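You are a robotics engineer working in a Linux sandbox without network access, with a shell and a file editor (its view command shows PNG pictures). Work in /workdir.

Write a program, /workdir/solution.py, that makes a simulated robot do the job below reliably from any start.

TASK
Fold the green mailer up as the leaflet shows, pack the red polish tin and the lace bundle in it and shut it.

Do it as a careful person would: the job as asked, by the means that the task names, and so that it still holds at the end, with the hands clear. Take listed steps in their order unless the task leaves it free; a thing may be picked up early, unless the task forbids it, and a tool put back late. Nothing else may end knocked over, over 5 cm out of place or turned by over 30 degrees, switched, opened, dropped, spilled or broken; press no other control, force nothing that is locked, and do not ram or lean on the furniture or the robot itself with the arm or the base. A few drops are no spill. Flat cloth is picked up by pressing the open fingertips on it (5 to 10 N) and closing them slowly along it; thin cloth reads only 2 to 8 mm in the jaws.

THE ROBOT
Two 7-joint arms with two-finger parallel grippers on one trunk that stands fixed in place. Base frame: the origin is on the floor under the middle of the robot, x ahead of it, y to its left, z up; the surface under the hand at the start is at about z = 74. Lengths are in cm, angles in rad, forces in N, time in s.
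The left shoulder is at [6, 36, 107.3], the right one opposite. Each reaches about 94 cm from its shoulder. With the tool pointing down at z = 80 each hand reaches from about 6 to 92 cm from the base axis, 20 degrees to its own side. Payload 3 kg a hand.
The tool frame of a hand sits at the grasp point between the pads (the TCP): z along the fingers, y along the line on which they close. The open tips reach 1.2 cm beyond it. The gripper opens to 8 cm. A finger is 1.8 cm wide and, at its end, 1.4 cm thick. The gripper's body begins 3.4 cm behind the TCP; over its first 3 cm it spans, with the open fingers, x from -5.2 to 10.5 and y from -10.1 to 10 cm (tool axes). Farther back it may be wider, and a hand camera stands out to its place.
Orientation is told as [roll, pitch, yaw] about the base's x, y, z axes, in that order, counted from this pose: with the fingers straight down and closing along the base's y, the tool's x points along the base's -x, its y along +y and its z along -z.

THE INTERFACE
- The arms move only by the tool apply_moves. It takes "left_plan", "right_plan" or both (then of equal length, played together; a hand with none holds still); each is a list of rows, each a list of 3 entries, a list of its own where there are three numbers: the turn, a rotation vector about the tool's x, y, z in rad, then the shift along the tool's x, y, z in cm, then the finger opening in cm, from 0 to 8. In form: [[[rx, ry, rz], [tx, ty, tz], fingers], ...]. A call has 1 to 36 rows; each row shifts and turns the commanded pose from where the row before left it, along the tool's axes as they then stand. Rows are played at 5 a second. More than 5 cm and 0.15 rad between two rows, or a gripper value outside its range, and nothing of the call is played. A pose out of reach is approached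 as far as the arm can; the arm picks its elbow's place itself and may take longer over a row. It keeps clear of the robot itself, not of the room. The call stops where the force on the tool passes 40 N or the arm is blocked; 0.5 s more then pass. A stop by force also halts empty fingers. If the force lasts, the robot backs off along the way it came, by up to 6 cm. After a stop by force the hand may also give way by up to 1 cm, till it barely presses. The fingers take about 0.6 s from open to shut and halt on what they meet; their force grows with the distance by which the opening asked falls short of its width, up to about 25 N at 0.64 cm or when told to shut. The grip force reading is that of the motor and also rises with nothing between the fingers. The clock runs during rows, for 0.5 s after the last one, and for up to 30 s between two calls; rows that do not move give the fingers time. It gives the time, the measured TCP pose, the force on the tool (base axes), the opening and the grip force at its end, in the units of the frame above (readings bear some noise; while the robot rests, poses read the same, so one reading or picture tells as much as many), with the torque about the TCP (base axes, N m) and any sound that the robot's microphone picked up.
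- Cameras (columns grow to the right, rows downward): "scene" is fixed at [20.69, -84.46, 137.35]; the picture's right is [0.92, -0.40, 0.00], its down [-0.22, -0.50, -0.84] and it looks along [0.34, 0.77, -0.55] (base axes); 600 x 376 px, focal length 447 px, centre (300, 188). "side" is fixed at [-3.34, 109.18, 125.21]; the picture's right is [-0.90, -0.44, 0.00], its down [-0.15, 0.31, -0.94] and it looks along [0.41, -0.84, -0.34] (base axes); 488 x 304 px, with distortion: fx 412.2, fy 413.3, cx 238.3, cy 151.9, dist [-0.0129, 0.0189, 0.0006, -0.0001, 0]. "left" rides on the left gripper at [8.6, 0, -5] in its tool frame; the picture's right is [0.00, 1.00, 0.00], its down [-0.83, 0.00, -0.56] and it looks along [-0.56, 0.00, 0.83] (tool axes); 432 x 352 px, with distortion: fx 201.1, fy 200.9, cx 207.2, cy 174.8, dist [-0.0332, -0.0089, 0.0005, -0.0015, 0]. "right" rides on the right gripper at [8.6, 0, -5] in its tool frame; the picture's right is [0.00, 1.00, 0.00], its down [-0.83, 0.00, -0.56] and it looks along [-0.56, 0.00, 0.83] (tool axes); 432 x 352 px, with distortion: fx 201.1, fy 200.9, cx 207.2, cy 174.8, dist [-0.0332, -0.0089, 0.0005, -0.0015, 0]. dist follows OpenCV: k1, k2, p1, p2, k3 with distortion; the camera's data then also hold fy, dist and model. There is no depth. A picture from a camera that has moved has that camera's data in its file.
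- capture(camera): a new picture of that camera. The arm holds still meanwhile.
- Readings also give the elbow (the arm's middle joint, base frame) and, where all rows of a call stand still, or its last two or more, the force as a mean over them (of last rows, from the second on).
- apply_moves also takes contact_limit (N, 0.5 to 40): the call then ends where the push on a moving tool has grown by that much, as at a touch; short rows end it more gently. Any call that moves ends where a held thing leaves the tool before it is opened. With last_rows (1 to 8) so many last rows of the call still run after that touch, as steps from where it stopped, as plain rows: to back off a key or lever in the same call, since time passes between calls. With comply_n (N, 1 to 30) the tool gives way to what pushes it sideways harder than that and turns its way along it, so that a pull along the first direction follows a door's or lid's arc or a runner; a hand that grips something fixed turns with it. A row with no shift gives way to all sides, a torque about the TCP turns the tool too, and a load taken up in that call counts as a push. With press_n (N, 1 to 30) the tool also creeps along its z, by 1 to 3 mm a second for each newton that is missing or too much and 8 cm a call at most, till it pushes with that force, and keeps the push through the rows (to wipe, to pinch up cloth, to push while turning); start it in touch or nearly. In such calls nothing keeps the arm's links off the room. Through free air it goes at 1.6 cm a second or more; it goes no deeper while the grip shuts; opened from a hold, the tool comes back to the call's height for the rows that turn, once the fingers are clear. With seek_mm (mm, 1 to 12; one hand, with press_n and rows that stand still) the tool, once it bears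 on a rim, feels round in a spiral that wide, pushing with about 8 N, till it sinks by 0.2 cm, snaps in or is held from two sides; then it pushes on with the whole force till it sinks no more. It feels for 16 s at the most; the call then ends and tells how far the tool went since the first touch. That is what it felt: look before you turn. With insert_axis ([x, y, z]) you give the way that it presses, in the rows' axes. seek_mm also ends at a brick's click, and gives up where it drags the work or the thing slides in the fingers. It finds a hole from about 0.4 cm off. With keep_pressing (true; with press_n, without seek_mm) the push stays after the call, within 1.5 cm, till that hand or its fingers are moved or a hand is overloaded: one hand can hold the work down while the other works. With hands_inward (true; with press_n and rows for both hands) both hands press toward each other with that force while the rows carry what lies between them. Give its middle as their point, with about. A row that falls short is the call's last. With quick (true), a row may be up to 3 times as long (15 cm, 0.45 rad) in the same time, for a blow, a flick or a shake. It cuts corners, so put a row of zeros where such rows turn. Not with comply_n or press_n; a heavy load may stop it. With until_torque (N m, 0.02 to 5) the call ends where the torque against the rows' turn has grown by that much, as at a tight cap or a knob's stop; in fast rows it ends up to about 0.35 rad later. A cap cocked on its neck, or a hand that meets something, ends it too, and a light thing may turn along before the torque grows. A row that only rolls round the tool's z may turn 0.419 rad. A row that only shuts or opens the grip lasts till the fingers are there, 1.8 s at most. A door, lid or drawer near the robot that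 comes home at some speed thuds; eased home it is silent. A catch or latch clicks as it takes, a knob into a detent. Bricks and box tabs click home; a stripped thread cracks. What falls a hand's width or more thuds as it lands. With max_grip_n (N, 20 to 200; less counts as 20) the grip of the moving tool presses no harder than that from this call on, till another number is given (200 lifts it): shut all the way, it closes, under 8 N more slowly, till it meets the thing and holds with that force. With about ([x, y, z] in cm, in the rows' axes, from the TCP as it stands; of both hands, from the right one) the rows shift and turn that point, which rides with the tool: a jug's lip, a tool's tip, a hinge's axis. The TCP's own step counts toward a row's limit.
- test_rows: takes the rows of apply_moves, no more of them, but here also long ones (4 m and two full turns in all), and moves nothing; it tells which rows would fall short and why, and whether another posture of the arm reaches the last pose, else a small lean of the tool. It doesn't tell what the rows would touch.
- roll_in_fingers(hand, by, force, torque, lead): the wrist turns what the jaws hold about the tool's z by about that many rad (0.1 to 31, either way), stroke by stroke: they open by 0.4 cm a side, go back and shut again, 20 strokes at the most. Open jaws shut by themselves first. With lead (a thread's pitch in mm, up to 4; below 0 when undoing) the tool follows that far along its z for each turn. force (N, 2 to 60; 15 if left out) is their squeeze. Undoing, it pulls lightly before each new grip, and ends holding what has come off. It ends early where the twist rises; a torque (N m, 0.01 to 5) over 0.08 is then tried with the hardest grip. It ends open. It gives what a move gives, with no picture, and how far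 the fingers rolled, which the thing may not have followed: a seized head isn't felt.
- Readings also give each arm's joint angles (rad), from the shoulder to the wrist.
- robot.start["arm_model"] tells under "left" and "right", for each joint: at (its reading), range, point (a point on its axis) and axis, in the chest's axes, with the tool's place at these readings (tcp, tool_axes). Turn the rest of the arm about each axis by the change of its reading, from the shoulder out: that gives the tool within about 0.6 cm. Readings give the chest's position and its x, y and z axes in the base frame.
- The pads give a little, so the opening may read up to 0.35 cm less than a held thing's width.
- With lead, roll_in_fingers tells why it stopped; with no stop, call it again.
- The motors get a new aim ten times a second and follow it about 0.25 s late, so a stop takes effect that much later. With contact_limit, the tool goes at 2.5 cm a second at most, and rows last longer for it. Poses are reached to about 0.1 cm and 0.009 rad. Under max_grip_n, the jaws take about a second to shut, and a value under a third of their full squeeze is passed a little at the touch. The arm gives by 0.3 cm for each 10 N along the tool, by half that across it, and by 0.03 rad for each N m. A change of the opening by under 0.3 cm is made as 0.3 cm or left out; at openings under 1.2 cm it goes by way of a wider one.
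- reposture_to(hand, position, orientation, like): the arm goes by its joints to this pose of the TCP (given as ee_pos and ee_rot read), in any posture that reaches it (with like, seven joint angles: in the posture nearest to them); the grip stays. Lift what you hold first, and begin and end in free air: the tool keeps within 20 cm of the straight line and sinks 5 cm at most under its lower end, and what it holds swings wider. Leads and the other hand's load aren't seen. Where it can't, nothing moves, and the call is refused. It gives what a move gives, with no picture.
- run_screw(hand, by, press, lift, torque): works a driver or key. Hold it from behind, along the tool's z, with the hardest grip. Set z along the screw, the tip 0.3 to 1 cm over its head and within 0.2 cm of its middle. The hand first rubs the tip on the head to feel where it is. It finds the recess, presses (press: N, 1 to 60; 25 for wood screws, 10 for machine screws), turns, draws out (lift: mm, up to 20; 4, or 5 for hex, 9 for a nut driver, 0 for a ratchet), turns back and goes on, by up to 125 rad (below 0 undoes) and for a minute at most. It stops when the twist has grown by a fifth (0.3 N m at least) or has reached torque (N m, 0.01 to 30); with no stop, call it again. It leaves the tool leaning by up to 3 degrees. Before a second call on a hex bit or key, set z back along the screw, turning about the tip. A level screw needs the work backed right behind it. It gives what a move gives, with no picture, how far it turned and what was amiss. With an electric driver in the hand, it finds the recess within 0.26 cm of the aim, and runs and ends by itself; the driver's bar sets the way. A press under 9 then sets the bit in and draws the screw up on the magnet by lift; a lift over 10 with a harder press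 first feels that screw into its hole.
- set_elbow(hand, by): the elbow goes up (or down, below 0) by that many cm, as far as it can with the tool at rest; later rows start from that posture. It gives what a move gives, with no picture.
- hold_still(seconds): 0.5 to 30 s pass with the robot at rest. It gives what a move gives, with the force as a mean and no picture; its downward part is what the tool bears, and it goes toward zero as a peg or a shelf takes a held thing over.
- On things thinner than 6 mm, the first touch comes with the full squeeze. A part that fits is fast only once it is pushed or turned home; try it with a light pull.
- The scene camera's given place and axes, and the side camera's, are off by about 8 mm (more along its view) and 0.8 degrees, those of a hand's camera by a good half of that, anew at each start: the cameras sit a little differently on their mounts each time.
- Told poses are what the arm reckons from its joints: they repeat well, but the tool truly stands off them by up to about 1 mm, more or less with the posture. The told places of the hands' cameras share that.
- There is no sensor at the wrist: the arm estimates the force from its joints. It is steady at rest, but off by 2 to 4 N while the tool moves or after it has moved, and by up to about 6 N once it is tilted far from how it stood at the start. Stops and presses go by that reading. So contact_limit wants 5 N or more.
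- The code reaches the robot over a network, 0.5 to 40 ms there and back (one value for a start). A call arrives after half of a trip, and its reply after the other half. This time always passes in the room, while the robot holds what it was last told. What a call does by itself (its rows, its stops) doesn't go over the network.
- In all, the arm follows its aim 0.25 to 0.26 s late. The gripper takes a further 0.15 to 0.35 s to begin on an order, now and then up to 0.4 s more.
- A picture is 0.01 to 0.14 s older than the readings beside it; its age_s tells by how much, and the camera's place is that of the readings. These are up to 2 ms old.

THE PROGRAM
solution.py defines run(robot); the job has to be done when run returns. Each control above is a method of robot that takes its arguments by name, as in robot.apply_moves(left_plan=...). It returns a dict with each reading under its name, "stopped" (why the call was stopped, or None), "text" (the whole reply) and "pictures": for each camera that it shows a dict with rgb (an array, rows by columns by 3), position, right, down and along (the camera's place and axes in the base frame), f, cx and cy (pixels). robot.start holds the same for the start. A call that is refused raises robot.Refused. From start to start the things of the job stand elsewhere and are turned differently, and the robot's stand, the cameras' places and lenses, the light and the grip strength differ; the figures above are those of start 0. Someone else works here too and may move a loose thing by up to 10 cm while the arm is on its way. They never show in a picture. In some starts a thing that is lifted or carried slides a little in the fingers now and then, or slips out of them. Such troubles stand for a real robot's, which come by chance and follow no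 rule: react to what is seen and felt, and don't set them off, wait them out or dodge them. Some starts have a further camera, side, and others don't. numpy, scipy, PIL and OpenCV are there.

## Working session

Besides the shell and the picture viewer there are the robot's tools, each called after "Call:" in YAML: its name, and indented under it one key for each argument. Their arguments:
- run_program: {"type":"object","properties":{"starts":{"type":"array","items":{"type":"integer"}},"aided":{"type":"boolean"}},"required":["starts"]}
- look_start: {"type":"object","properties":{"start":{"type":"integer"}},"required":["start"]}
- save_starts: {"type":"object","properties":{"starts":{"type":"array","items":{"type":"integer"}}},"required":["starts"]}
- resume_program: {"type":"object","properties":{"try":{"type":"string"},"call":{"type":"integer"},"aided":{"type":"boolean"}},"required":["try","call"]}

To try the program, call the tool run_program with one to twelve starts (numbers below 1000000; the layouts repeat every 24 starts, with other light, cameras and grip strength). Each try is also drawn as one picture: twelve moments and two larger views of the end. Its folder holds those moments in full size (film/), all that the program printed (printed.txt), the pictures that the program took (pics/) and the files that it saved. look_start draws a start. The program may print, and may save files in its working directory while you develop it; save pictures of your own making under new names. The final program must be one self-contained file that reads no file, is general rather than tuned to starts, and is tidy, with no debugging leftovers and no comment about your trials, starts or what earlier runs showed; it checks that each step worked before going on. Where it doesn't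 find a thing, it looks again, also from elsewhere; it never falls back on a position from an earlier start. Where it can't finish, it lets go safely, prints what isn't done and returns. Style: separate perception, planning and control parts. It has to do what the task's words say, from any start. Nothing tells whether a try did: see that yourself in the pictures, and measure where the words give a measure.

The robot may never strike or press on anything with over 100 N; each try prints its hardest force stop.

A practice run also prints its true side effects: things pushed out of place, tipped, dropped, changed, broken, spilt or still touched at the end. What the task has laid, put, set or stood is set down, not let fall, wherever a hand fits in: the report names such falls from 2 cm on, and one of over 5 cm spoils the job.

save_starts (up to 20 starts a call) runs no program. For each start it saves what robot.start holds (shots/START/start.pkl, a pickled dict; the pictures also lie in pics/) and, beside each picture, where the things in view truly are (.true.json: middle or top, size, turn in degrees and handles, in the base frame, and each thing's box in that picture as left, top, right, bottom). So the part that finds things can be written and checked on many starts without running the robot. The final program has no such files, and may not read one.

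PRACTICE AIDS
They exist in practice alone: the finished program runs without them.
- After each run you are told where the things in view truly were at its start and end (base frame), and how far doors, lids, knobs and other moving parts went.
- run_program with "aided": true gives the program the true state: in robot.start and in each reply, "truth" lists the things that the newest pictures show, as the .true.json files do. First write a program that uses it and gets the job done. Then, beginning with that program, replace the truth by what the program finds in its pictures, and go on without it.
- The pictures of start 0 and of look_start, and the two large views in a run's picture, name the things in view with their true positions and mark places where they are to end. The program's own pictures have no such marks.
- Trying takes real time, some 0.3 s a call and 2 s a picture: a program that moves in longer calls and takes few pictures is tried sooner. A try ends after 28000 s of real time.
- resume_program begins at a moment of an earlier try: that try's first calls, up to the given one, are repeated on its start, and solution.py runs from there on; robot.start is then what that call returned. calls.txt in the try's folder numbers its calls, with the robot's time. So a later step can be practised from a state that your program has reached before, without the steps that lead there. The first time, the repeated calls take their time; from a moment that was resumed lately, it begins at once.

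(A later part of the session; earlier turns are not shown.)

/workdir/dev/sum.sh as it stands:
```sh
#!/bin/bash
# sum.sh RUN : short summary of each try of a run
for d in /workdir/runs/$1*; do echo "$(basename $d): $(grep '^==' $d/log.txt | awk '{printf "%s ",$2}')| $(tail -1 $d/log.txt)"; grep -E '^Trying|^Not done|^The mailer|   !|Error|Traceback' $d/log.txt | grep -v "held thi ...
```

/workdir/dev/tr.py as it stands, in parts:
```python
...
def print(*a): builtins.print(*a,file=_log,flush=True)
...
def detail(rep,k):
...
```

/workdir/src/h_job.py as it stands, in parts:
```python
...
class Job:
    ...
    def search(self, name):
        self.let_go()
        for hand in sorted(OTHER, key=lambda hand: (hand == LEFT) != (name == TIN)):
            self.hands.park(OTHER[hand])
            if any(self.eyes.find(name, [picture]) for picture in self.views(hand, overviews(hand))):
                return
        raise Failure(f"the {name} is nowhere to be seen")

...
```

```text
truly, at the start (base frame, cm): green mailer middle [36.2, 13.1, 74.1], turned -89.0 degrees; red polish tin middle [54.9, 34.0, 75.0], turned -155.0 degrees; green mailer inside top [36.6, 13.1, 74.3], turned -89.0 degrees; lace bundle middle [46.4, -27.3, 74.8], turned -149.0 degrees; green mailer left lid wing middle [53.5, 24.4, 74.1], turned to 0.0 degrees (shut 90.0, open 0.0); green mailer left back ear middle [44.7, 25.2, 74.1], turned to 0.0 degrees (shut 90.0, open 0.0); green mailer left inner wall middle [35.9, 33.0, 74.1], turned to 0.0 degrees (shut 90.0, open 0.0); green mailer left wall top middle [35.9, 29.6, 74.1], turned to 0.0 degrees (shut 90.0, open 0.0); green mailer right wall top middle [36.5, -3.4, 74.1], turned to 0.0 degrees (shut 90.0, open 0.0); green mailer right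 inner wall middle [36.5, -6.8, 74.1], turned to 0.0 degrees (shut 90.0, open 0.0); green mailer right outer wall middle [36.4, 0.1, 74.1], turned to -0.0 degrees (shut 90.0, open 0.0); green mailer right back ear middle [45.1, 1.3, 74.1], turned to 0.0 degrees (shut 90.0, open 0.0); green mailer left outer wall middle [36.0, 26.1, 74.1], turned to -0.0 degrees (shut 90.0, open 0.0); green mailer right front ear middle [27.7, 1.0, 74.1], turned to -0.0 degrees (shut 90.0, open 0.0); green mailer right lid wing middle [53.9, 2.4, 74.1], turned to 0.0 degrees (shut 90.0, open 0.0); green mailer back wall middle [45.0, 13.3, 74.1], turned to -0.0 degrees (shut 90.0, open 0.0)
truly, at the end (base frame, cm): green mailer middle [52.3, 28.8, 74.1], turned -92.0 degrees; red polish tin middle [51.2, 32.4, 75.3], turned -156.0 degrees; green mailer inside top [52.7, 28.8, 74.3], turned -92.0 degrees; lace bundle middle [52.3, 25.7, 75.1], turned -154.0 degrees; green mailer left wall top middle [52.7, 38.4, 80.5], turned to 87.2 degrees (shut 90.0, open 0.0); green mailer left lid wing middle [52.7, 37.5, 77.9], turned to 91.8 degrees (shut 90.0, open 0.0); green mailer left front ear middle [49.5, 38.5, 77.2], turned to 89.5 degrees (shut 90.0, open 0.0); green mailer lid middle [52.3, 28.8, 80.2], turned to 91.2 degrees (shut 90.0, open 0.0); green mailer left outer wall middle [52.7, 38.7, 77.3], turned to 89.6 degrees (shut 90.0, open 0.0); green mailer left inner wall middle [52.7, 38.0, 77.4], turned to 92.2 degrees (shut 90.0, open 0.0); green mailer left back ear middle [55.8, 38.2, 77.1], turned to 89.5 degrees (shut 90.0, open 0.0); green mailer front wall middle [46.6, 29.1, 77.3], turned to 89.2 degrees (shut 90.0, open 0.0); green mailer tuck flap middle [46.9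, 29.1, 77.2], turned to 88.4 degrees (shut 90.0, open 0.0); green mailer back wall middle [57.8, 28.6, 77.3], turned to 91.2 degrees (shut 90.0, open 0.0); green mailer right wall top middle [51.9, 19.3, 80.5], turned to 77.7 degrees (shut 90.0, open 0.0); green mailer right lid wing middle [52.0, 20.2, 77.9], turned to 91.6 degrees (shut 90.0, open 0.0)
truly, parts that move: green mailer left lid wing turns from 90 (shut) to 0 (open) degrees: 0 at the start, 0 to 172 on the way, 91.8 at the end; green mailer left back ear turns from 90 (shut) to 0 (open) degrees: 0 at the start, -66.3 to 152.5 on the way, 89.5 at the end; green mailer left inner wall turns from 90 (shut) to 0 (open) degrees: 0 at the start, -0.1 to 124.1 on the way, 92.2 at the end; green mailer left wall top turns from 90 (shut) to 0 (open) degrees: 0 at the start, -0.2 to 90.4 on the way, 87.2 at the end; green mailer right wall top turns from 90 (shut) to 0 (open) degrees: 0 at the start, -0.3 to 81.5 on the way, 77.7 at the end; green mailer right inner wall turns from 90 (shut) to 0 (open) degrees: 0 at the start, 0 to 131.8 on the way, 101.5 at the end; green mailer right outer wall turns from 90 (shut) to 0 (open) degrees: -0 at the start, -0.1 to 90.5 on the way, 89.7 at the end; green mailer right back ear turns from 90 (shut) to 0 (open) degrees: 0 at the start, -66.3 to 166.3 on the way, 89.5 at the end

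start 82: the program ran to its end; ended at 997 s after 582 calls; force stops 0; side effects: none; picture: runs/091_start82/film.png
truly, at the start (base frame, cm): green mailer middle [41.2, -2.3, 74.1], turned -83.0 degrees; red polish tin middle [48.1, 31.0, 75.0], turned -94.0 degrees; green mailer inside top [41.6, -2.3, 74.3], turned -83.0 degrees; lace bundle middle [47.3, -33.5, 74.8], turned 84.0 degrees; green mailer left lid wing middle [57.1, 10.8, 74.1], turned to 0.0 degrees (shut 90.0, open 0.0); green mailer left back ear middle [48.2, 10.7, 74.1], turned to 0.0 degrees (shut 90.0, open 0.0); green mailer lid middle [58.5, -0.1, 74.1], turned to -0.0 degrees (shut 90.0, open 0.0); green mailer left inner wall middle [38.7, 17.4, 74.1], turned to 0.0 degrees (shut 90.0, open 0.0); green mailer left wall top middle [39.1, 14.0, 74.1], turned to 0.0 degrees (shut 90.0, open 0.0); green mailer tuck flap middle [66.7, 0.9, 74.1], turned to -0.0 degrees (shut 90.0, open 0.0); green mailer left outer wall middle [39.5, 10.6, 74.1], turned to -0.0 degrees (shut 90.0, open 0.0); leaflet middle [69.8, -42.1, 87.3], turned -92.0 degrees; green mailer right inner wall middle [43.7, -22.1, 74.1], turned to 0.0 degrees (shut 90.0, open 0.0); green mailer right back ear middle [51.3, -13.1, 74.1], turned to 0.0 degrees (shut 90.0, open 0.0); green mailer back wall middle [49.9, -1.2, 74.1], turned to -0.0 degrees (shut 90.0, open 0.0); green mailer right wall top middle [43.2, -18.7, 74.1], turned to 0.0 degrees (shut 90.0, open 0.0)
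truly, at the end (base frame, cm): green mailer middle [52.7, 20.0, 74.1], turned -87.0 degrees; red polish tin middle [51.0, 23.3, 75.3], turned -92.0 degrees; green mailer inside top [53.1, 20.0, 74.3], turned -87.0 degrees; lace bundle middle [52.9, 16.8, 75.1], turned 31.0 degrees; green mailer left wall top middle [52.3, 29.5, 80.5], turned to 86.2 degrees (shut 90.0, open 0.0); green mailer left front ear middle [49.1, 29.3, 77.2], turned to 89.5 degrees (shut 90.0, open 0.0); green mailer left lid wing middle [52.4, 28.6, 77.9], turned to 91.7 degrees (shut 90.0, open 0.0); green mailer left outer wall middle [52.3, 29.8, 77.3], turned to 89.6 degrees (shut 90.0, open 0.0); green mailer left inner wall middle [52.3, 29.1, 77.4], turned to 93.1 degrees (shut 90.0, open 0.0); green mailer left back ear middle [55.4, 29.6, 77.1], turned to 89.5 degrees (shut 90.0, open 0.0); green mailer lid middle [52.8, 20.0, 80.2], turned to 91.3 degrees (shut 90.0, open 0.0); leaflet middle [69.8, -42.1, 87.3], turned -92.0 degrees; green mailer front wall middle [47.0, 19.7, 77.3], turned to 89.3 degrees (shut 90.0, open 0.0); green mailer tuck flap middle [47.3, 19.7, 77.2], turned to 88.3 degrees (shut 90.0, open 0.0); green mailer back wall middle [58.3, 20.2, 77.3], turned to 91.1 degrees (shut 90.0, open 0.0); green mailer right wall top middle [53.2, 10.5, 80.5], turned to 86.1 degrees (shut 90.0, open 0.0)
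truly, parts that move: green mailer left lid wing turns from 90 (shut) to 0 (open) degrees: 0 at the start, 0 to 172 on the way, 91.7 at the end; green mailer left back ear turns from 90 (shut) to 0 (open) degrees: 0 at the start, -60.2 to 155.2 on the way, 89.5 at the end; green mailer lid turns from 90 (shut) to 0 (open) degrees: -0 at the start, -1 to 91.5 on the way, 91.3 at the end; green mailer left inner wall turns from 90 (shut) to 0 (open) degrees: 0 at the start, 0 to 125.2 on the way, 93.1 at the end; green mailer left wall top turns from 90 (shut) to 0 (open) degrees: 0 at the start, 0 to 89.7 on the way, 86.2 at the end; green mailer tuck flap turns from 90 (shut) to 0 (open) degrees: -0 at the start, -0 to 107.6 on the way, 88.3 at the end; green mailer left outer wall turns from 90 (shut) to 0 (open) degrees: -0 at the start, -1.6 to 90.5 on the way, 89.6 at the end; green mailer right inner wall turns from 90 (shut) to 0 (open) degrees: 0 at the start, 0 to 132.7 on the way, 93.2 at the end

start 84: the program ran to its end; ended at 1087 s after 630 calls; force stops 0; side effects: none; picture: runs/091_start84/film.png
truly, at the start (base frame, cm): green mailer middle [40.9, -5.8, 74.1], turned -123.0 degrees; red polish tin middle [49.5, 28.5, 75.0], turned -140.0 degrees; green mailer inside top [41.3, -6.0, 74.3], turned -123.0 degrees; lace bundle middle [40.7, -33.5, 74.8], turned 159.0 degrees; green mailer tuck flap middle [62.5, -19.8, 74.1], turned to -0.0 degrees (shut 90.0, open 0.0); green mailer right lid wing middle [49.6, -24.6, 74.1], turned to 0.0 degrees (shut 90.0, open 0.0); green mailer lid middle [55.6, -15.3, 74.1], turned to -0.0 degrees (shut 90.0, open 0.0); green mailer left inner wall middle [51.8, 10.9, 74.1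], turned to 0.0 degrees (shut 90.0, open 0.0); green mailer left wall top middle [49.9, 8.0, 74.1], turned to 0.0 degrees (shut 90.0, open 0.0); green mailer right back ear middle [41.7, -20.6, 74.1], turned to 0.0 degrees (shut 90.0, open 0.0); leaflet middle [79.5, -42.3, 87.3], turned -97.0 degrees; green mailer left outer wall middle [48.0, 5.1, 74.1], turned to -0.0 degrees (shut 90.0, open 0.0); green mailer back wall middle [48.3, -10.6, 74.1], turned to -0.0 degrees (shut 90.0, open 0.0); green mailer left front ear middle [40.2, 8.9, 74.1], turned to -0.0 degrees (shut 90.0, open 0.0); green mailer left lid wing middle [61.6, -6.1, 74.1], turned to 0.0 degrees (shut 90.0, open 0.0); green mailer left back ear middle [54.7, -0.5, 74.1], turned to 0.0 degrees (shut 90.0, open 0.0)
truly, at the end (base frame, cm): green mailer middle [52.7, 17.1, 74.1], turned -93.0 degrees; red polish tin middle [51.8, 20.6, 75.3], turned 173.0 degrees; green mailer inside top [53.1, 17.1, 74.3], turned -93.0 degrees; lace bundle middle [52.8, 14.2, 75.1], turned 28.0 degrees; green mailer left wall top middle [53.2, 26.6, 80.5], turned to 89.0 degrees (shut 90.0, open 0.0); green mailer left front ear middle [50.0, 26.8, 77.2], turned to 89.5 degrees (shut 90.0, open 0.0); green mailer left outer wall middle [53.2, 27.0, 77.3], turned to 89.6 degrees (shut 90.0, open 0.0); green mailer left lid wing middle [53.2, 25.7, 77.9], turned to 92.0 degrees (shut 90.0, open 0.0); green mailer left inner wall middle [53.2, 26.3, 77.4], turned to 90.4 degrees (shut 90.0, open 0.0); green mailer left back ear middle [56.3, 26.5, 77.1], turned to 89.5 degrees (shut 90.0, open 0.0); green mailer lid middle [52.7, 17.1, 80.2], turned to 91.3 degrees (shut 90.0, open 0.0); green mailer front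 wall middle [47.0, 17.4, 77.3], turned to 89.3 degrees (shut 90.0, open 0.0); green mailer tuck flap middle [47.3, 17.4, 77.2], turned to 88.3 degrees (shut 90.0, open 0.0); green mailer back wall middle [58.3, 16.9, 77.3], turned to 91.1 degrees (shut 90.0, open 0.0)
truly, parts that move: green mailer tuck flap turns from 90 (shut) to 0 (open) degrees: -0 at the start, -0 to 106.2 on the way, 88.3 at the end; green mailer right lid wing turns from 90 (shut) to 0 (open) degrees: 0 at the start, 0 to 172 on the way, 95.6 at the end; green mailer lid turns from 90 (shut) to 0 (open) degrees: -0 at the start, -0.9 to 91.4 on the way, 91.3 at the end; green mailer left inner wall turns from 90 (shut) to 0 (open) degrees: 0 at the start, 0 to 123.6 on the way, 90.4 at the end; green mailer left wall top turns from 90 (shut) to 0 (open) degrees: 0 at the start, 0 to 91 on the way, 89 at the end; green mailer right back ear turns from 90 (shut) to 0 (open) degrees: 0 at the start, -57.6 to 161.8 on the way, 89.5 at the end; green mailer left outer wall turns from 90 (shut) to 0 (open) degrees: -0 at the start, -0 to 90.5 on the way, 89.6 at the end; green mailer back wall turns from 90 (shut) to 0 (open) degrees: -0 at the start, -0.4 to 157.6 on the way, 91.1 at the end
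```

```bash
cd /workdir && cp -r src bak/src_g; dev/sum.sh 091 | grep -v 'out of reach'; sed -n '/shut the lid/,$p' runs/091_start74/log.txt | cut -c1-150; grep 'shut_lid' runs/091_start74/detail.txt | grep -v 'fly:\|bear_down\|park:\|repost' | cut -c1-150;  for d in runs/091*; do grep 'shut_lid' $d/detail.txt | grep -v 'fly\|bear_down\|park\|repost' | head -4 | tail -3 | cut -c1-170 | sed 's/shut_lid:[0-9]*\/<module>//; s/L\*([^)]*)//' | tr '\n' '|'; echo; done
```

```text
091_start24: 0 50 152 172 212 253 323 366 399 440 479 505 520 546 | end 570 t1003 peak17
    The mailer is folded, packed and shut.
091_start43: 0 51 159 179 218 259 327 370 406 447 486 514 529 557 | end 581 t1004 peak19
    The mailer is folded, packed and shut.
091_start74: 0 53 151 171 210 251 323 366 402 442 478 506 519 546 567 585 603 | end 622 t1090 peak18
    Trying to shut the lid: it did not hold.
    Trying to shut the lid: it did not hold.
    Trying to shut the lid: it did not hold.
    Trying to shut the lid: it did not hold.
    Not done: shut the lid
091_start75: 0 51 133 153 193 234 305 348 419 460 476 533 561 574 601 | end 625 t1051 peak20
       ! 106  4 (left hand):  at 40 N 
    Trying to pack the tin: neither hand can move the tin.
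    The mailer is folded, packed and shut.
091_start76: 0 55 136 156 195 234 289 332 380 419 458 483 496 522 | end 545 t950 peak18
    The mailer is folded, packed and shut.
091_start77: 0 51 186 205 242 281 345 388 436 484 523 553 566 590 | end 613 t1054 peak17
    The mailer is folded, packed and shut.
091_start78: 0 57 169 189 229 270 326 369 431 470 497 542 570 585 611 | end 637 t1058 peak23
    The mailer is folded, packed and shut.
091_start79: 0 52 109 160 179 218 259 328 371 416 477 513 537 550 578 | end 602 t1037 peak19
       ! 103  8 (right hand):  at 40 N 
    Trying to break the back crease: the right hand was stopped:  8 (right hand):  at 40 N 
    The mailer is folded, packed and shut.
091_start80: 0 52 154 172 211 252 309 352 434 459 500 539 567 580 608 | end 632 t1074 peak19
    Trying to lock the right wall: it did not hold.
    The mailer is folded, packed and shut.
091_start82: 0 50 149 170 212 253 309 352 413 454 491 519 532 558 | end 582 t997 peak16
    The mailer is folded, packed and shut.
091_start84: 0 52 195 216 254 293 358 401 453 501 540 566 581 607 | end 630 t1086 peak19
    The mailer is folded, packed and shut.
091_start85: 0 51 131 186 206 246 287 353 396 442 480 519 547 560 586 | end 609 t1019 peak19
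       ! 120  4 (left hand):  at 40 N 
    Trying to break the back crease: the right hand does not hold the right inner wall.
    The mailer is folded, packed and shut.
== 546 shut the lid t965 peak5
  553 see -0.19,-0.15,0.2 w0.01  |  | (50.5,17.0,-17) 
  567 see -0.39,-0.38,-1.4 w0.04 tf+16 | lid=51 bw=91 | (49.9,17.3,-17) 
Trying to shut the lid: it did not hold.
== 567 shut the lid t1003 peak17
  572 see -0.21,-0.31,-0.3 w0.00 tf+15 |  | (49.9,17.3,-17) 
  585 see -0.17,-0.11,-0.3 w0.04 tf+36 | tf=49 | (51.7,16.8,-17) 
Trying to shut the lid: it did not hold.
== 585 shut the lid t1032 peak18
  590 see -0.40,-0.36,-1.9 w0.11 tf+35 |  | (51.7,16.8,-17) 
  603 see -0.17,-0.14,-0.0 w0.07 tf+28 | lid=54 | (53.3,16.4,-20) 
Trying to shut the lid: it did not hold.
== 603 shut the lid t1059 peak18
  608 see -0.14,-0.14,-0.0 w0.03 tf+27 |  | (53.3,16.4,-20) 
  620 see -0.15,-0.15,-0.1 w0.06 tf+23 |  | (55.0,15.8,-20) 
Trying to shut the lid: it did not hold.
Not done: shut the lid
end 622 t1090 peak18
555 shut_lid:2043/<module> L*(7.7,-0.0,23.5)F[2 0 1]/4.70  box0.2,0.1,-0  
556 shut_lid:2046/<module> L*(1.4,-0.0,16.0)F[-1  0  1]/7.03 tf=85 lid=13 bw=91 box0.2,0.2,-0  
557 shut_lid:2046/<module> L*(-1.9,-0.1,9.1)F[-1  0  5]/6.47 lid=62 tf=112 box0.0,0.1,0  
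558 shut_lid:2047/<module> L*(-2.9,-0.0,8.0)F[-2  0  4]/7.99 lid=84 tf=62 box-0.2,0.1,0  
563 shut_lid:2049/<module> L*(-3.1,0.1,8.6)F[-1 -1  0]/7.99 lid=77 tf=55 box-0.5,0.2,0  
574 shut_lid:2043/<module> L*(-6.6,-0.0,18.5)F[-1  0  1]/4.70  box0.2,0.3,0  
575 shut_lid:2046/<module> L*(-1.9,0.0,8.9)F[0 0 0]/6.55 tf=63 lid=73 box2.8,0.4,0  
576 shut_lid:2047/<module> L*(-2.9,-0.1,8.1)F[-1  0  4]/7.99 tf=57 fw=91 lid=85 box2.3,0.2,0  
581 shut_lid:2049/<module> L*(-2.9,0.2,8.7)F[ 1 -1  1]/7.99 tf=49 lid=81 box2.3,0.4,0  
592 shut_lid:2043/<module> L*(-6.9,-0.0,18.2)F[ 0  1 -1]/4.70  box0.4,0.4,2  
593 shut_lid:2046/<module> L*(-2.0,0.0,8.9)F[1 0 1]/6.51 tf=63 lid=74 box2.8,0.4,0  
594 shut_lid:2047/<module> L*(-2.9,-0.0,8.1)F[ 1 -1  4]/7.96 tf=56 lid=86 box2.3,0.4,-0  
599 shut_lid:2049/<module> L*(-3.1,0.1,8.7)F[ 2 -1  0]/7.96 tf=49 lid=81 box2.1,0.4,-0  
610 shut_lid:2043/<module> L*(-6.9,-0.1,18.1)F[-2  0  0]/4.66  box0.2,0.1,0  
611 shut_lid:2046/<module> L*(-2.1,-0.0,8.9)F[ 2 -2  1]/6.55 tf=63 lid=73 box2.5,0.1,0  
612 shut_lid:2047/<module> L*(-3.0,-0.1,8.0)F[0 1 6]/7.99 tf=56 lid=86 box2.0,0.0,-0  
616 shut_lid:2049/<module> L*(-2.8,0.2,8.8)F[ 3 -1  1]/7.99 tf=49 lid=80 box2.1,0.1,-0  
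556  F[0 2 1]/6.99 tf=89 lid=15 bw=91 box-0.0,0.1,-1  |557  F[0 0 4]/6.53 tf=114 lid=35 box-0.5,0.1,-1  stopped in row 11 (left hand): the held thing left the tool; the commanded pose i|558  F[ 2 -2  5]/6.70 lid=64 tf=112 box-0.1,0.2,-0  |
567  F[0 0 3]/7.03 tf=90 lid=15 bw=91 box-0.0,-0.0,-1  |568  F[1 0 4]/6.58 lid=63 tf=112 box-0.1,-0.1,-0  |569  F[-2  2  4]/7.98 lid=88 tf=92 box-0.4,-0.1,-0  |
556  F[-1  0  1]/7.03 tf=85 lid=13 bw=91 box0.2,0.2,-0  |557  F[-1  0  5]/6.47 lid=62 tf=112 box0.0,0.1,0  |558  F[-2  0  4]/7.99 lid=84 tf=62 box-0.2,0.1,0  |
611  F[2 2 1]/6.95 tf=87 lid=18 bw=91 box-0.1,0.1,-0  |612  F[ 0 -1  3]/6.58 lid=63 tf=113 box-0.3,0.1,0  |613  F[1 1 2]/7.95 lid=87 tf=93 box-0.5,0.1,0  |
532  F[3 0 3]/7.01 tf=92 lid=15 bw=91 box-0.0,0.1,-0  |533  F[ 3 -1  5]/6.66 lid=63 tf=113 box-0.1,0.0,-0  |534  F[0 1 5]/7.97 lid=88 tf=91 box-0.4,0.0,-0  |
600  F[ 0 -1  4]/7.00 tf=88 lid=18 bw=91 box0.1,0.1,-0  |601  F[ 3 -1  9]/6.64 lid=66 tf=105 box0.5,0.0,-0  |602  F[-1  1  5]/7.99 lid=88 tf=91 box-0.1,0.1,-0  |
621  F[2 0 2]/7.02 tf=89 lid=15 bw=91 box0.2,-0.0,-0  |622  F[-1 -2  2]/6.63 tf=114 lid=38 box-0.3,-0.0,0  stopped in row 11 (left hand): the held thing left the tool; the commanded pose|623  F[ 0 -2  3]/6.63 lid=62 tf=112 box-0.0,-0.1,0  |
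588  F[1 1 2]/6.96 tf=86 lid=18 bw=91 box0.0,0.1,-1  |589  F[1 0 6]/6.54 tf=104 lid=66 box0.4,0.1,-0  |590  F[0 1 4]/7.96 lid=87 tf=92 box-0.0,0.1,-0  |
618  F[-2  0  2]/6.92 tf=89 lid=16 bw=91 box-0.2,0.0,-1  |619  F[-2  1  1]/6.60 lid=39 tf=115 box-0.3,-0.0,-0  stopped in row 12 (left hand): the held thing left the tool; the commanded po|620  F[2 1 2]/6.60 lid=64 tf=112 box-0.0,0.0,0  |
568  F[-1 -1  4]/6.99 tf=88 lid=17 bw=91 box-0.1,0.1,-1  |569  F[ 0 -2  5]/6.50 lid=66 tf=108 box-0.1,0.0,-0  |570  F[-1 -2  3]/7.98 lid=87 tf=92 box-0.4,0.0,-1  |
617  F[2 0 2]/6.93 tf=90 lid=16 bw=91 box0.1,-0.1,-0  |618  F[ 1 -2  3]/6.63 lid=67 tf=106 box0.1,-0.1,0  |619  F[ 0 -2  3]/7.98 lid=88 tf=92 box-0.3,-0.1,-0  |
596  F[ 0 -3  2]/6.93 tf=90 lid=18 bw=91 box-0.1,0.1,-1  |597  F[2 0 6]/6.72 lid=63 tf=112 box-0.2,0.1,0  |598  F[-1  1  5]/7.98 lid=89 tf=90 box-0.4,0.0,-0  |
```

```bash
cd /workdir && for s in 24 76 77; do sed -n '/shut the lid/,$p' runs/091_start$s/log.txt | cut -c1-150; grep -A12 'shut_lid:2047' runs/091_start$s/detail.txt | cut -c1-150 | head -9; done; sed -n '/fold the tuck flap/,/fold the left wing/p' runs/091_start76/log.txt; grep 'fold_flap\|fold_wing' runs/091_start76/detail.txt | cut -c1-170
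```

```text
== 546 shut the lid t963 peak5
  553 see 0.04,-0.08,0.7 w0.03  |  | (50.0,22.7,-8) 
   ! 557 stopped in row 11 (left hand): the held thing left the tool; the commanded pose is now the measured one
  568 see -0.03,-0.10,0.0 w0.00  | lid=91 tf=88 | (49.6,22.9,-7) 
The mailer is folded, packed and shut.
end 570 t1003 peak17
559 shut_lid:2047/<module> L*(-2.9,0.0,7.8)F[-1 -3  5]/7.98 lid=88 tf=91 box-0.4,0.2,-0  
560 bear_down:1385/shut_lid L*(-2.9,0.0,7.7)F[ 1 -1  6]/8.00 lid=91 tf=88 box-0.5,0.2,-0  
561 bear_down:1385/shut_lid L*(-2.9,0.0,7.6)F[ 0  0 12]/7.98  box-0.5,0.2,-0  
562 bear_down:1385/shut_lid L*(-2.9,0.0,7.6)F[ 0  1 14]/8.00  box-0.5,0.2,-0  
563 bear_down:1385/shut_lid L*(-2.9,0.0,7.6)F[-1  0 18]/7.98  box-0.5,0.2,-0  
564 shut_lid:2049/<module> L*(-3.0,0.0,8.4)F[0 0 0]/8.00  box-0.5,0.2,-0  
565 rise:1394/fly  box-0.5,0.2,-0  
566 fly:1423/look  box-0.5,0.2,-0  
569 park:1402/release  box0.0,0.1,-0  
== 522 shut the lid t910 peak4
  529 see 0.08,-0.12,0.3 w0.00  | rlw=92 | (56.0,8.3,3) 
  543 see 0.18,-0.03,0.4 w0.00  | lid=91 tf=88 | (55.4,8.1,3) 
The mailer is folded, packed and shut.
end 545 t950 peak18
534 shut_lid:2047/<module> L*(-2.7,0.1,7.8)F[0 1 5]/7.97 lid=88 tf=91 box-0.4,0.0,-0  
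535 bear_down:1385/shut_lid L*(-2.8,0.1,7.8)F[2 0 7]/8.00 lid=89 tf=90 box-0.4,0.0,-0  
536 bear_down:1385/shut_lid L*(-2.9,0.0,7.6)F[ 2  4 10]/8.00 lid=91 tf=88 box-0.6,-0.0,0  
537 bear_down:1385/shut_lid L*(-2.9,0.0,7.6)F[ 1  5 13]/8.00  box-0.6,-0.0,0  
538 bear_down:1385/shut_lid L*(-2.9,0.0,7.6)F[ 3  5 16]/8.00  box-0.6,-0.0,0  
539 shut_lid:2049/<module> L*(-3.1,-0.1,8.4)F[ 2  0 -1]/8.00  box-0.7,-0.1,-1  
540 rise:1394/fly  box-0.7,-0.1,-1  
541 fly:1423/look  box-0.7,-0.1,-1  
544 park:1402/release  box-0.2,0.1,-0  
== 590 shut the lid t1014 peak3
  597 see -0.13,-0.10,0.1 w0.00  |  | (50.1,10.8,-8) 
  611 see -0.09,-0.05,0.1 w0.00  | lid=91 tf=88 | (49.7,10.9,-8) 
The mailer is folded, packed and shut.
end 613 t1054 peak17
602 shut_lid:2047/<module> L*(-2.8,-0.0,7.9)F[-1  1  5]/7.99 lid=88 tf=91 box-0.1,0.1,-0  
603 bear_down:1385/shut_lid L*(-2.8,-0.0,7.7)F[-1  0  6]/8.00 lid=91 tf=89 box-0.1,0.1,-0  
604 bear_down:1385/shut_lid L*(-2.9,0.0,7.6)F[ 1 -2 10]/8.00  box-0.2,0.1,-0  
605 bear_down:1385/shut_lid L*(-2.9,-0.0,7.7)F[ 1 -1 13]/8.00  box-0.2,0.1,-0  
606 bear_down:1385/shut_lid L*(-2.9,-0.0,7.7)F[-1 -1 17]/8.00  box-0.2,0.1,-0  
607 shut_lid:2049/<module> L*(-3.1,0.1,8.5)F[-3 -2  1]/8.00  box-0.3,0.2,-0  
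608 rise:1394/fly  box-0.3,0.2,-0  
609 fly:1423/look  box-0.3,0.1,-0  
612 park:1402/release  box0.1,0.1,-0  
== 458 fold the tuck flap t772 peak3
  463 see 0.01,-0.08,0.1 w0.01  |  | (56.0,8.3,2) 
  470 see 0.07,0.10,0.6 w0.00  |  | (56.0,8.2,2)  R[-1 -1  1]/0.96
  483 see 0.08,0.13,0.4 w0.00  | tf=52 | (56.0,8.2,2)  R[ 1 -2  1]/0.96
== 483 fold the left wing t821 peak5
474 take:1566/fold_flap L*(5.8,12.1,23.1)F[ 3 -1  0]/3.97 R(-3.7,-9.6,5.2)F[-1 -1  0]/0.96  box-0.1,-0.1,-1  
475 take:1567/fold_flap L*(5.9,7.4,22.0)F[ 1  1 -2]/3.97 R(-3.7,-9.6,5.2)F[ 0 -1  0]/0.96  box-0.1,-0.1,-1  
477 fold_flap:2017/<module> L*(1.6,7.3,16.1)F[ 1  0 -1]/0.29 R(-3.7,-9.6,5.2)F[1 0 1]/0.96 tf=107 box0.1,-0.1,-1  
478 fold_flap:2018/<module> L*(2.2,7.2,20.3)F[ 2 -1 -2]/0.29 R(-3.7,-9.6,5.2)F[-1 -2  0]/0.96 tf=52 box-0.0,-0.1,-1  
479 fold_flap:2020/<module> L*(0.5,16.1,21.6)F[ 2 -1 -1]/4.00 R(-3.7,-9.6,5.2)F[-2 -3  0]/0.96  box-0.1,-0.1,-0  
487 fly:1423/fold_wing R(-3.8,-9.6,5.2)F[1 1 0]/0.96  box-0.1,-0.1,-0  
488 fold_wing:2029/<module> L*(9.5,13.4,13.1)F[ 1  0 -1]/0.00 R(-3.7,-9.6,5.2)F[0 0 1]/0.96  box-0.1,-0.1,-0  
489 fold_wing:2031/<module> L*(5.5,9.1,13.0)F[1 1 0]/3.74 R(-3.8,-9.7,5.2)F[ 0 -3  0]/0.96 llw=84 lid=2 box-0.1,-0.2,-1  
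490 fold_wing:2032/<module> L*(5.6,6.6,13.1)F[1 2 0]/0.70 R(-3.7,-9.7,5.2)F[ 0 -2  1]/0.96 llw=172 rwt=88 riw=92 lid=-0 box-0.0,-0.2,-0  
491 fold_wing:2033/<module> L*(5.3,9.0,13.0)F[ 1 -2  0]/3.74 R(-3.7,-9.6,5.2)F[1 1 0]/0.96 llw=94 box-0.1,-0.1,-0  
492 fold_wing:2034/<module> L*(7.9,14.3,14.5)F[ 2 -2 -1]/3.74 R(-3.7,-9.6,5.2)F[-1  1  1]/0.96 llw=93 box-0.1,-0.1,-0  
513 fly:1423/fold_wing L(-3.2,9.6,5.1)F[ 1  1 -1]/0.96  box0.2,0.1,-0  
514 fold_wing:2029/<module> L(-3.3,9.6,5.1)F[ 0  1 -1]/0.96 R*(9.4,-13.5,12.9)F[1 2 3]/0.00  box0.2,0.1,-0  
515 fold_wing:2031/<module> L(-3.3,9.6,5.1)F[-1  3  1]/0.96 R*(5.3,-9.3,12.8)F[2 0 2]/3.74 rlw=83 lid=2 box0.2,0.1,0  
516 fold_wing:2032/<module> L(-3.3,9.6,5.1)F[0 3 0]/0.96 R*(5.6,-6.8,12.9)F[ 2 -2  1]/0.64 rlw=172 lid=-0 box0.2,0.1,0  
517 fold_wing:2033/<module> L(-3.3,9.6,5.1)F[0 0 1]/0.96 R*(5.3,-9.2,12.9)F[1 1 1]/3.81 rlw=93 lid=1 box0.2,0.1,-0  
518 fold_wing:2034/<module> L(-3.2,9.6,5.1)F[1 1 1]/0.96 R*(7.9,-14.4,14.4)F[2 2 1]/3.81  box0.2,0.0,-0  
```

```bash
cd /workdir && sed -n '/lock the right wall/,/pack the lace/p' runs/091_start80/log.txt | cut -c1-150; grep -E '^(39[0-9]|4[0-5][0-9]) ' runs/091_start80/detail.txt | grep -v 'fly:\|park:\|rise:' | sed 's/L([^)]*)F\[[^]]*\]\/[0-9.]* //' | cut -c1-150; sed -n '/pack the lace/,/fold the tuck/p' runs/091_start75/log.txt | cut -c1-150
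```

```text
== 352 lock the right wall t613 peak13
  355 see 0.13,-0.09,-0.1 w0.00  | rbe=84 | (46.9,7.9,-3)  L[ 0  1 11]/0.28
  355 see 0.16,-0.11,0.0 w0.00  |  | (46.9,7.9,-3)  L[ 0  1 11]/0.28
  434 see 0.17,-0.12,0.1 w0.01 riw+15 | rfe=86 riw=74 | (47.0,7.9,-3)  L[ 1 -2  9]/0.28
  434 see 0.11,-0.11,-0.2 w0.00  |  | (47.0,7.9,-3)  L[ 1 -2  9]/0.28
Trying to lock the right wall: it did not hold.
== 434 lock the right wall t734 peak35
  437 see 0.13,-0.11,0.2 w0.00  |  | (46.9,7.9,-3)  L[ 0 -1  9]/0.28
  437 see 0.14,-0.12,0.2 w0.00  |  | (46.9,7.9,-3)  L[ 0 -1  9]/0.28
   ! 441 stopped in row 29 (right hand): the held thing left the tool; the commanded pose is now the measured one
   ~ 451 heard: click, click
  459 see 0.08,-0.06,0.1 w0.00 rfe-6 | rfe=90 riw=98 | (47.0,8.0,-3)  L[-2  1  6]/0.28
== 459 pack the lace bundle t776 peak26
390 bear_down:1385/lock_side R*(-1.0,-9.4,3.7)F[ 0 15 24]/0.88  box-0.1,0.1,0  
391 bear_down:1385/lock_side R*(-1.0,-9.4,3.7)F[ 1 16 26]/0.88  box-0.2,0.0,-0  
392 bear_down:1385/lock_side R*(-1.0,-9.5,3.7)F[ 0 15 31]/0.88  box-0.2,0.0,-0  
393 lock_side:1853/fold_side R*(-1.0,-9.5,3.7)F[0 1 2]/2.00 riw=117 rwt=55 box-0.1,0.1,0  
394 lock_side:1854/fold_side R*(-1.0,-9.4,3.7)F[0 2 2]/2.00 riw=116 box-0.2,0.0,-0  
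395 lock_side:1846/fold_side R*(-1.0,-9.4,3.8)F[ 0 -2  2]/0.88 riw=122 rwt=58 box-0.2,0.1,-0  
396 lock_side:1848/fold_side R*(-1.0,-9.4,3.8)F[1 1 2]/0.88  box-0.2,0.1,-0  
397 bear_down:1385/lock_side R*(-1.0,-9.4,3.8)F[-2  0  4]/0.88  box-0.2,0.1,-0  
398 bear_down:1385/lock_side R*(-1.0,-9.4,3.8)F[0 4 7]/0.88  box-0.2,0.1,-0  
399 bear_down:1385/lock_side R*(-1.0,-9.4,3.8)F[-1  5 12]/0.88  box-0.2,0.1,-0  
400 bear_down:1385/lock_side R*(-1.0,-9.4,3.8)F[ 2 10 13]/0.88 rwt=59 box-0.2,0.1,-0  
401 bear_down:1385/lock_side R*(-1.0,-9.4,3.8)F[ 2 11 17]/0.88 riw=120 box-0.2,0.1,-0  
402 bear_down:1385/lock_side R*(-1.0,-9.4,3.8)F[ 0 11 22]/0.88  box-0.2,0.1,-0  
403 bear_down:1385/lock_side R*(-1.0,-9.4,3.8)F[ 1 12 26]/0.88  box-0.2,0.1,-0  
404 bear_down:1385/lock_side R*(-1.0,-9.4,3.7)F[ 0 15 28]/0.88 rwt=60 box-0.2,0.0,-0  
405 bear_down:1385/lock_side R*(-1.0,-9.4,3.7)F[ 2 17 30]/0.88 riw=119 box-0.2,0.0,-0  
406 lock_side:1853/fold_side R*(-1.1,-9.4,3.8)F[0 1 0]/2.00 riw=117 rwt=54 box-0.2,0.0,-0  
407 lock_side:1854/fold_side R*(-1.1,-9.4,3.8)F[-2  0 -1]/2.00 riw=115 rwt=56 box-0.2,0.0,-0  
408 lock_side:1846/fold_side R*(-1.1,-9.4,3.7)F[ 0 -3 -1]/0.88 riw=122 rwt=58 box-0.2,0.1,-0  
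409 lock_side:1848/fold_side R*(-1.1,-9.4,3.8)F[ 0  0 -1]/0.88 riw=123 rwt=56 box-0.2,0.1,0  
410 bear_down:1385/lock_side R*(-1.1,-9.4,3.8)F[-4 -1  6]/0.88 riw=122 rwt=58 box-0.2,0.1,-0  
411 bear_down:1385/lock_side R*(-1.1,-9.4,3.8)F[-5  2 10]/0.88  box-0.2,0.1,-0  
412 bear_down:1385/lock_side R*(-1.1,-9.4,3.8)F[-4  7 11]/0.88  box-0.2,0.1,0  
413 bear_down:1385/lock_side R*(-1.1,-9.4,3.8)F[-3  8 16]/0.88 rwt=59 box-0.2,0.1,0  
414 bear_down:1385/lock_side R*(-1.1,-9.4,3.8)F[-4 10 21]/0.88 riw=120 box-0.2,0.1,0  
415 bear_down:1385/lock_side R*(-1.1,-9.4,3.8)F[-5 12 25]/0.88  box-0.2,0.1,0  
416 bear_down:1385/lock_side R*(-1.1,-9.4,3.7)F[-4 15 26]/0.88  box-0.2,0.1,0  
417 bear_down:1385/lock_side R*(-1.1,-9.4,3.7)F[-6 16 31]/0.88 riw=119 rwt=61 box-0.2,0.1,0  
418 lock_side:1853/fold_side R*(-1.1,-9.4,3.8)F[-1  0  1]/2.00 riw=116 rwt=55 box-0.2,0.1,-0  
419 lock_side:1854/fold_side R*(-1.1,-9.4,3.7)F[-2  1  1]/2.00  box-0.2,0.1,-0  
420 lock_side:1855/fold_side R*(-1.1,-9.3,3.8)F[-2  1  0]/3.04 riw=112 rwt=52 box-0.2,0.1,-0  
421 bear_down:1385/lock_side R*(-1.1,-9.4,3.6)F[-1  1  1]/3.04 riw=114 box-0.2,0.1,-0  
422 bear_down:1385/lock_side R*(-1.0,-9.5,3.5)F[-3  0  4]/3.04  box-0.2,0.1,-0  
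423 bear_down:1385/lock_side R*(-1.0,-9.5,3.5)F[-2  0  8]/3.04 riw=111 rwt=55 box-0.2,0.1,-0  
424 bear_down:1385/lock_side R*(-1.0,-9.5,3.5)F[ 0  2 12]/3.04 row=89 riw=108 rwt=58 box-0.2,0.1,-0  
425 bear_down:1385/lock_side R*(-1.0,-9.4,3.5)F[ 1  4 14]/3.04  box-0.2,0.1,-0  
426 bear_down:1385/lock_side R*(-1.0,-9.4,3.5)F[ 4  6 17]/3.04 riw=104 rwt=62 box-0.2,0.1,-0  
427 bear_down:1385/lock_side R*(-1.0,-9.4,3.5)F[ 4  9 19]/3.04 riw=103 rwt=64 box-0.1,0.0,-0  
428 bear_down:1385/lock_side R*(-1.0,-9.4,3.4)F[ 3 10 24]/3.04 riw=101 rwt=65 box-0.1,0.0,-0  
429 bear_down:1385/lock_side R*(-1.0,-9.5,3.4)F[ 3 13 24]/3.04 riw=96 rwt=70 box-0.1,0.0,-0  
430 lock_side:1857/fold_side R*(-1.2,-10.1,8.3)F[-2 -1  2]/3.00 riw=77 rwt=38 rfe=87 row=60 rbe=88 box-0.1,0.1,0  
439 fold_side:1810/<module> R*(-1.0,-14.5,10.8)F[-2  0  0]/8.00 row=51 box-0.1,0.1,-0  
440 fold_side:1811/<module> R*(-1.0,-7.6,8.8)F[-2  0 -1]/8.00 row=88 rfe=89 rbe=89 box-0.1,0.1,-0  
441 fold_side:1822/<module> R*(-1.1,-8.9,3.9)F[-1 -1  1]/1.72 riw=115 row=90 rwt=53 box-0.1,0.3,0  stopped in row 29 (right hand): the held thing left
442 fold_side:1822/<module> R*(-1.0,-9.2,4.0)F[-2  1  0]/1.72 riw=118 box-0.1,0.2,-0  
443 lock_side:1846/fold_side R*(-1.0,-9.3,4.0)F[-1  5  2]/0.88 riw=121 rwt=58 box-0.1,0.2,-0  
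444 lock_side:1848/fold_side R*(-1.0,-9.2,3.9)F[-2  1  0]/1.00  box-0.1,0.2,-0  
445 bear_down:1385/lock_side R*(-1.0,-9.5,3.8)F[1 7 3]/1.12 riw=120 rwt=59 box-0.1,0.0,-1  
446 bear_down:1385/lock_side R*(-1.0,-9.5,3.7)F[0 6 6]/1.12  box-0.1,0.0,-1  
447 bear_down:1385/lock_side R*(-1.0,-9.5,3.5)F[2 3 4]/1.08 riw=118 rwt=61 box-0.1,0.1,-1  
448 bear_down:1385/lock_side R*(-1.0,-9.5,3.5)F[ 2  5 11]/1.12  box-0.2,0.0,-0  
449 bear_down:1385/lock_side R*(-1.1,-9.5,3.5)F[ 1  5 13]/1.12 riw=116 rwt=64 box-0.2,0.0,-0  
450 bear_down:1385/lock_side R*(-1.1,-9.5,3.4)F[-1  3 14]/1.08 riw=107 rwt=73 box-0.1,0.0,-1  
451 bear_down:1385/lock_side R*(-1.0,-9.5,3.3)F[-1  3 18]/1.00 riw=99 rwt=81 box-0.1,0.0,-1  
452 lock_side:1855/fold_side R*(-1.0,-9.3,3.3)F[ 0 -2  2]/3.04 rwt=80 box-0.1,0.3,0  
453 bear_down:1385/lock_side R*(-1.1,-9.5,3.3)F[-4  7 20]/3.04  box-0.1,0.2,-0  
454 bear_down:1385/lock_side R*(-1.0,-9.5,3.3)F[-4  7 25]/3.04 rwt=81 box-0.1,0.2,-0  
455 lock_side:1857/fold_side R*(-1.0,-10.1,8.2)F[-1 -4  0]/3.04 riw=98 box-0.1,0.3,0  
== 419 pack the lace bundle t723 peak32
  427 see 0.20,0.03,-0.1 w0.02  | rbe=90 | (50.0,5.0,-3) 
  contents (0, 0) 0
  439 lace (39.7,-38.5,166) z0.8 err [0.33 0.03] 1
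  445 lace (42.6,-19.1,26) z12.4 err [-0.1   0.05] -1
  448 see -0.13,-0.04,0.2 w0.00  | row=90 | (50.0,5.0,-3)  R[ 1 -1  2]/2.30
  460 see 0.10,0.00,-0.1 w0.00  |  | (49.9,5.0,-4) 
  contents (1, -1) 24
== 460 pack the tin t783 peak4
  466 see 0.05,0.03,0.0 w0.00  |  | (49.9,5.0,-4) 
  contents (1, -1) 24
Trying to pack the tin: neither hand can move the tin.
== 476 pack the tin t802 peak3
  482 see 0.08,0.01,0.0 w0.00  |  | (49.9,5.0,-4) 
  contents (1, -1) 24
  518 tin (42.5,31.5,28) z12.6 err [ 0.17 -0.11] -0
  521 see -0.03,0.04,0.1 w0.14  |  | (49.9,5.0,-4)  L[0 1 0]/5.28
  533 see 0.06,0.01,-0.1 w0.00  |  | (49.9,5.0,-4) 
  contents (2, 1) 52
== 533 fold the tuck flap t872 peak4
```

```bash
cd /workdir && cat > tmp/locks.py <<'E'
import glob,re,sys
for d in sorted(sum((glob.glob('/workdir/runs/%s*'%r) for r in sys.argv[1:]),[])):
    clicks=[int(m) for m in re.findall(r'~ (\d+) heard: click',open(d+'/log.txt').read())]
    out='';last=0;ang={}
    for l in open(d+'/detail.txt'):
        ang.update(re.findall(r'(\w+)=(-?\d+)',l))
        if 'lock_side' not in l: continue
        n=int(l.split()[0]); m=re.search(r'([LR])\*\(([^)]*)\)F\[([^\]]*)\]/([\d.]+)',l)
        if not m: continue
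        h,o,fz=m[1],float(m[4]),int(m[3].split()[2]); z=float(m[2].split(',')[2])
        if n-last>3: out+='\n   '+h+':'
        if 'bear_down' not in l:
            if z>6: out+=' => %s/%s'%(ang.get(h.lower()+'wt'),ang.get(h.lower()+'iw'))
            elif o<1.5: out+=' %.2f'%o
            else: out+=' |'
        elif n in clicks: out+=' CLICK(%.2f,%dN)'%(o,fz)
        last=n
    print(d[-11:],out.replace('\n',''))
E
python3 tmp/locks.py 089 090 091
```

```text
089_start25 
089_start26    L: 0.90 1.09 | | 0.90 0.99 CLICK(1.08,30N) | => 90/91   R: 0.94 0.89 | | 0.89 1.05 CLICK(1.00,24N) | => 89/92
089_start27    L: 0.88 0.88 | | 0.88 0.98 | | 0.91 0.94 | | 0.94 0.98 CLICK(1.01,22N) | => 90/90   R: 1.01 0.88 | | 0.94 0.94 | => 90/90
089_start29    L: 1.17 1.20 | | 0.90 1.01 | | 0.92 0.94 CLICK(0.99,28N) | => 90/90   R: 1.06 1.03 | | 0.90 0.99 CLICK(1.03,21N) | => 89/91
089_start30    L: 0.92 1.06 | | 0.90 0.93 CLICK(1.02,30N) | => 89/90   R: 0.92 1.00 CLICK(1.05,21N) | => 89/91
089_start32    L: 0.92 1.07 | | 0.92 1.00 CLICK(0.99,31N) | => 89/90   R: 1.22 0.90 0.88 | | 0.88 0.99 CLICK(0.99,22N) | => 89/92
089_start34    L: 0.90 1.05 | | 0.90 0.97 | | 0.94 0.94 | => 90/90   R: 0.94 1.09 | | 0.90 0.97 CLICK(1.05,22N) | => 89/91
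089_start35 
089_start36    L: 0.92 1.16 | | 0.89 0.89 CLICK(0.99,30N) | => 90/91   R: 0.89 1.12 CLICK(0.99,25N) | => 88/91
/089_start4    L: | 0.89 0.96 | | 0.91 1.03 CLICK(1.01,31N) | => 90/90   R: 0.89 0.96 | | 0.89 0.89 | | 0.89 0.91 CLICK(0.96,21N) | => 88/91
089_start40    L: 1.18 1.18 | | 0.90 1.02 | | 0.90 0.96 CLICK(1.05,32N) | => 90/90   R: 1.05 1.08 | | 0.90 0.96 CLICK(1.02,20N) | => 90/91
089_start45    L: 1.03 1.05 | | 0.89 0.95 | | 0.95 0.95 | => 90/90   R: 0.92 1.11 | | 0.89 0.92 CLICK(1.00,18N) | => 90/90
090_start24    L: 0.90 1.07 | | 0.90 0.97 CLICK(1.05,28N) | => 90/90   R: 0.97 1.03 CLICK(1.05,21N) | => 88/91
090_start33    L: 1.46 0.88 1.09 | | 0.90 0.91 | | 0.92 0.97 | => 90/91   R: 0.88 0.90 CLICK(0.99,21N) | => 90/90
090_start39    L: 0.91 1.15 | | 0.91 0.91 | | 0.94 0.96 | => 90/90   R: 0.96 1.15 | | 0.91 0.94 | | 0.94 0.94 | => 90/91
090_start41    L: 0.95 1.10 | | 0.92 1.06 | | 0.93 0.98 | | 0.97 0.96 | => 90/91   R: 0.89 1.04 CLICK(0.97,22N) | => 89/91
090_start42    L: 0.87 0.87 | | 0.90 0.99 | | 0.90 0.96 | | 0.96 0.93 | => 90/91   R: 0.90 1.05 CLICK(1.02,24N) | => 90/91
090_start43 
090_start44    L: 0.90 0.96 | | 0.90 0.90 | | 0.90 0.90 | | 0.93 0.93 | => 90/91   R: 1.44 0.90 1.02 | | 0.90 0.96 CLICK(1.02,23N) | => 89/91
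090_start46    L: 0.87 0.90 | | 0.90 0.90 | | 0.90 0.92 | | 0.92 0.98 | => 90/90   R: 0.87 1.01 CLICK(1.01,23N) | => 89/91
090_start47    L: 0.94 1.06 | | 0.90 0.95 CLICK(1.01,30N) | => 91/90   R: 0.90 1.10 CLICK(0.99,20N) | => 89/92
090_start49    L: 0.86 0.97 | | 0.89 0.89 | | 0.89 0.92 CLICK(0.97,29N) | => 90/90   R: 0.89 1.00 CLICK(1.00,23N) | => 89/91
090_start59    L: 0.88 1.09 | | 0.88 0.88 CLICK(1.02,30N) | => 90/90   R: 0.88 0.99 | | 0.88 0.88 CLICK(0.95,21N) | => 89/92
090_start62    L: 0.88 1.00 | | 0.88 0.92 CLICK(1.00,29N) | => 90/90   R: 1.00 0.88 | | 0.88 0.88 | | 0.88 0.88 CLICK(1.00,17N) | => 90/90
091_start24    L: 0.88 1.07 | | 0.90 0.92 | | 0.94 0.94 | => 90/91   R: 0.94 1.05 CLICK(1.03,24N) | => 90/91
091_start43    L: 0.87 0.98 | | 0.90 1.01 | | 0.90 0.90 CLICK(0.98,30N) | => 90/91   R: 0.87 0.95 CLICK(1.04,22N) | => 89/91
091_start74    L: 0.89 1.00 | | 0.89 0.93 | | 0.93 0.93 | => 90/91   R: 0.89 0.96 CLICK(1.04,24N) | => 89/91
091_start75    L: | 0.90 1.00 | | 0.90 0.90 | | 0.90 0.93 CLICK(1.00,28N) | => 89/90   R: 1.10 1.05 | | 0.90 0.88 | | 0.88 0.95 | | 0.90 0.90 CLICK(1.00,19N) | => 89/92
091_start76    L: 0.93 1.12 | | 0.90 1.02 CLICK(1.09,30N) | => 90/90   R: 1.06 1.09 | | 0.90 0.96 CLICK(0.99,19N) | => 89/91
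091_start77    L: 0.95 0.92 | | 0.90 0.96 | | 0.91 0.94 CLICK(1.02,28N) | => 90/90   R: 0.96 0.88 | | 0.89 0.96 CLICK(1.00,20N) | => 90/91
091_start78    L: 0.94 1.05 | | 0.90 0.94 CLICK(1.01,31N) | => 90/90   R: 0.90 1.09 | | 0.90 0.90 | | 0.90 0.94 CLICK(1.01,23N) | => 89/91
091_start79    L: 0.88 0.90 | | 0.88 0.90 | | 0.92 0.94 CLICK(0.96,22N) | => 90/91   R: 0.88 0.88 | | 0.88 0.90 CLICK(1.02,16N) | => 90/91
091_start80    L: 0.88 1.00 | | 0.88 0.92 CLICK(1.00,30N) | => 89/90   R: 0.88 0.92 | | 0.88 0.88 | | 0.88 0.88 | | 0.88 0.88 | | | => 38/77   R: 0.88 1.00 CLICK(1.00,18N) | => 81/98
091_start82    L: 0.91 1.04 | | 0.91 0.99 CLICK(1.09,31N) | => 90/91   R: 1.07 1.07 | | 0.88 0.91 | | 0.91 0.96 CLICK(1.01,23N) | => 89/90
091_start84    L: 0.96 0.93 | | 0.90 0.99 | | 0.90 0.93 CLICK(0.99,29N) | => 91/89   R: 0.90 1.05 | | 0.90 0.93 CLICK(0.99,19N) | => 90/91
091_start85    L: 0.90 1.13 | | 0.90 0.97 | | 0.94 0.94 | => 90/90   R: 1.03 1.07 | | 0.90 0.94 CLICK(1.01,20N) | => 88/92
```

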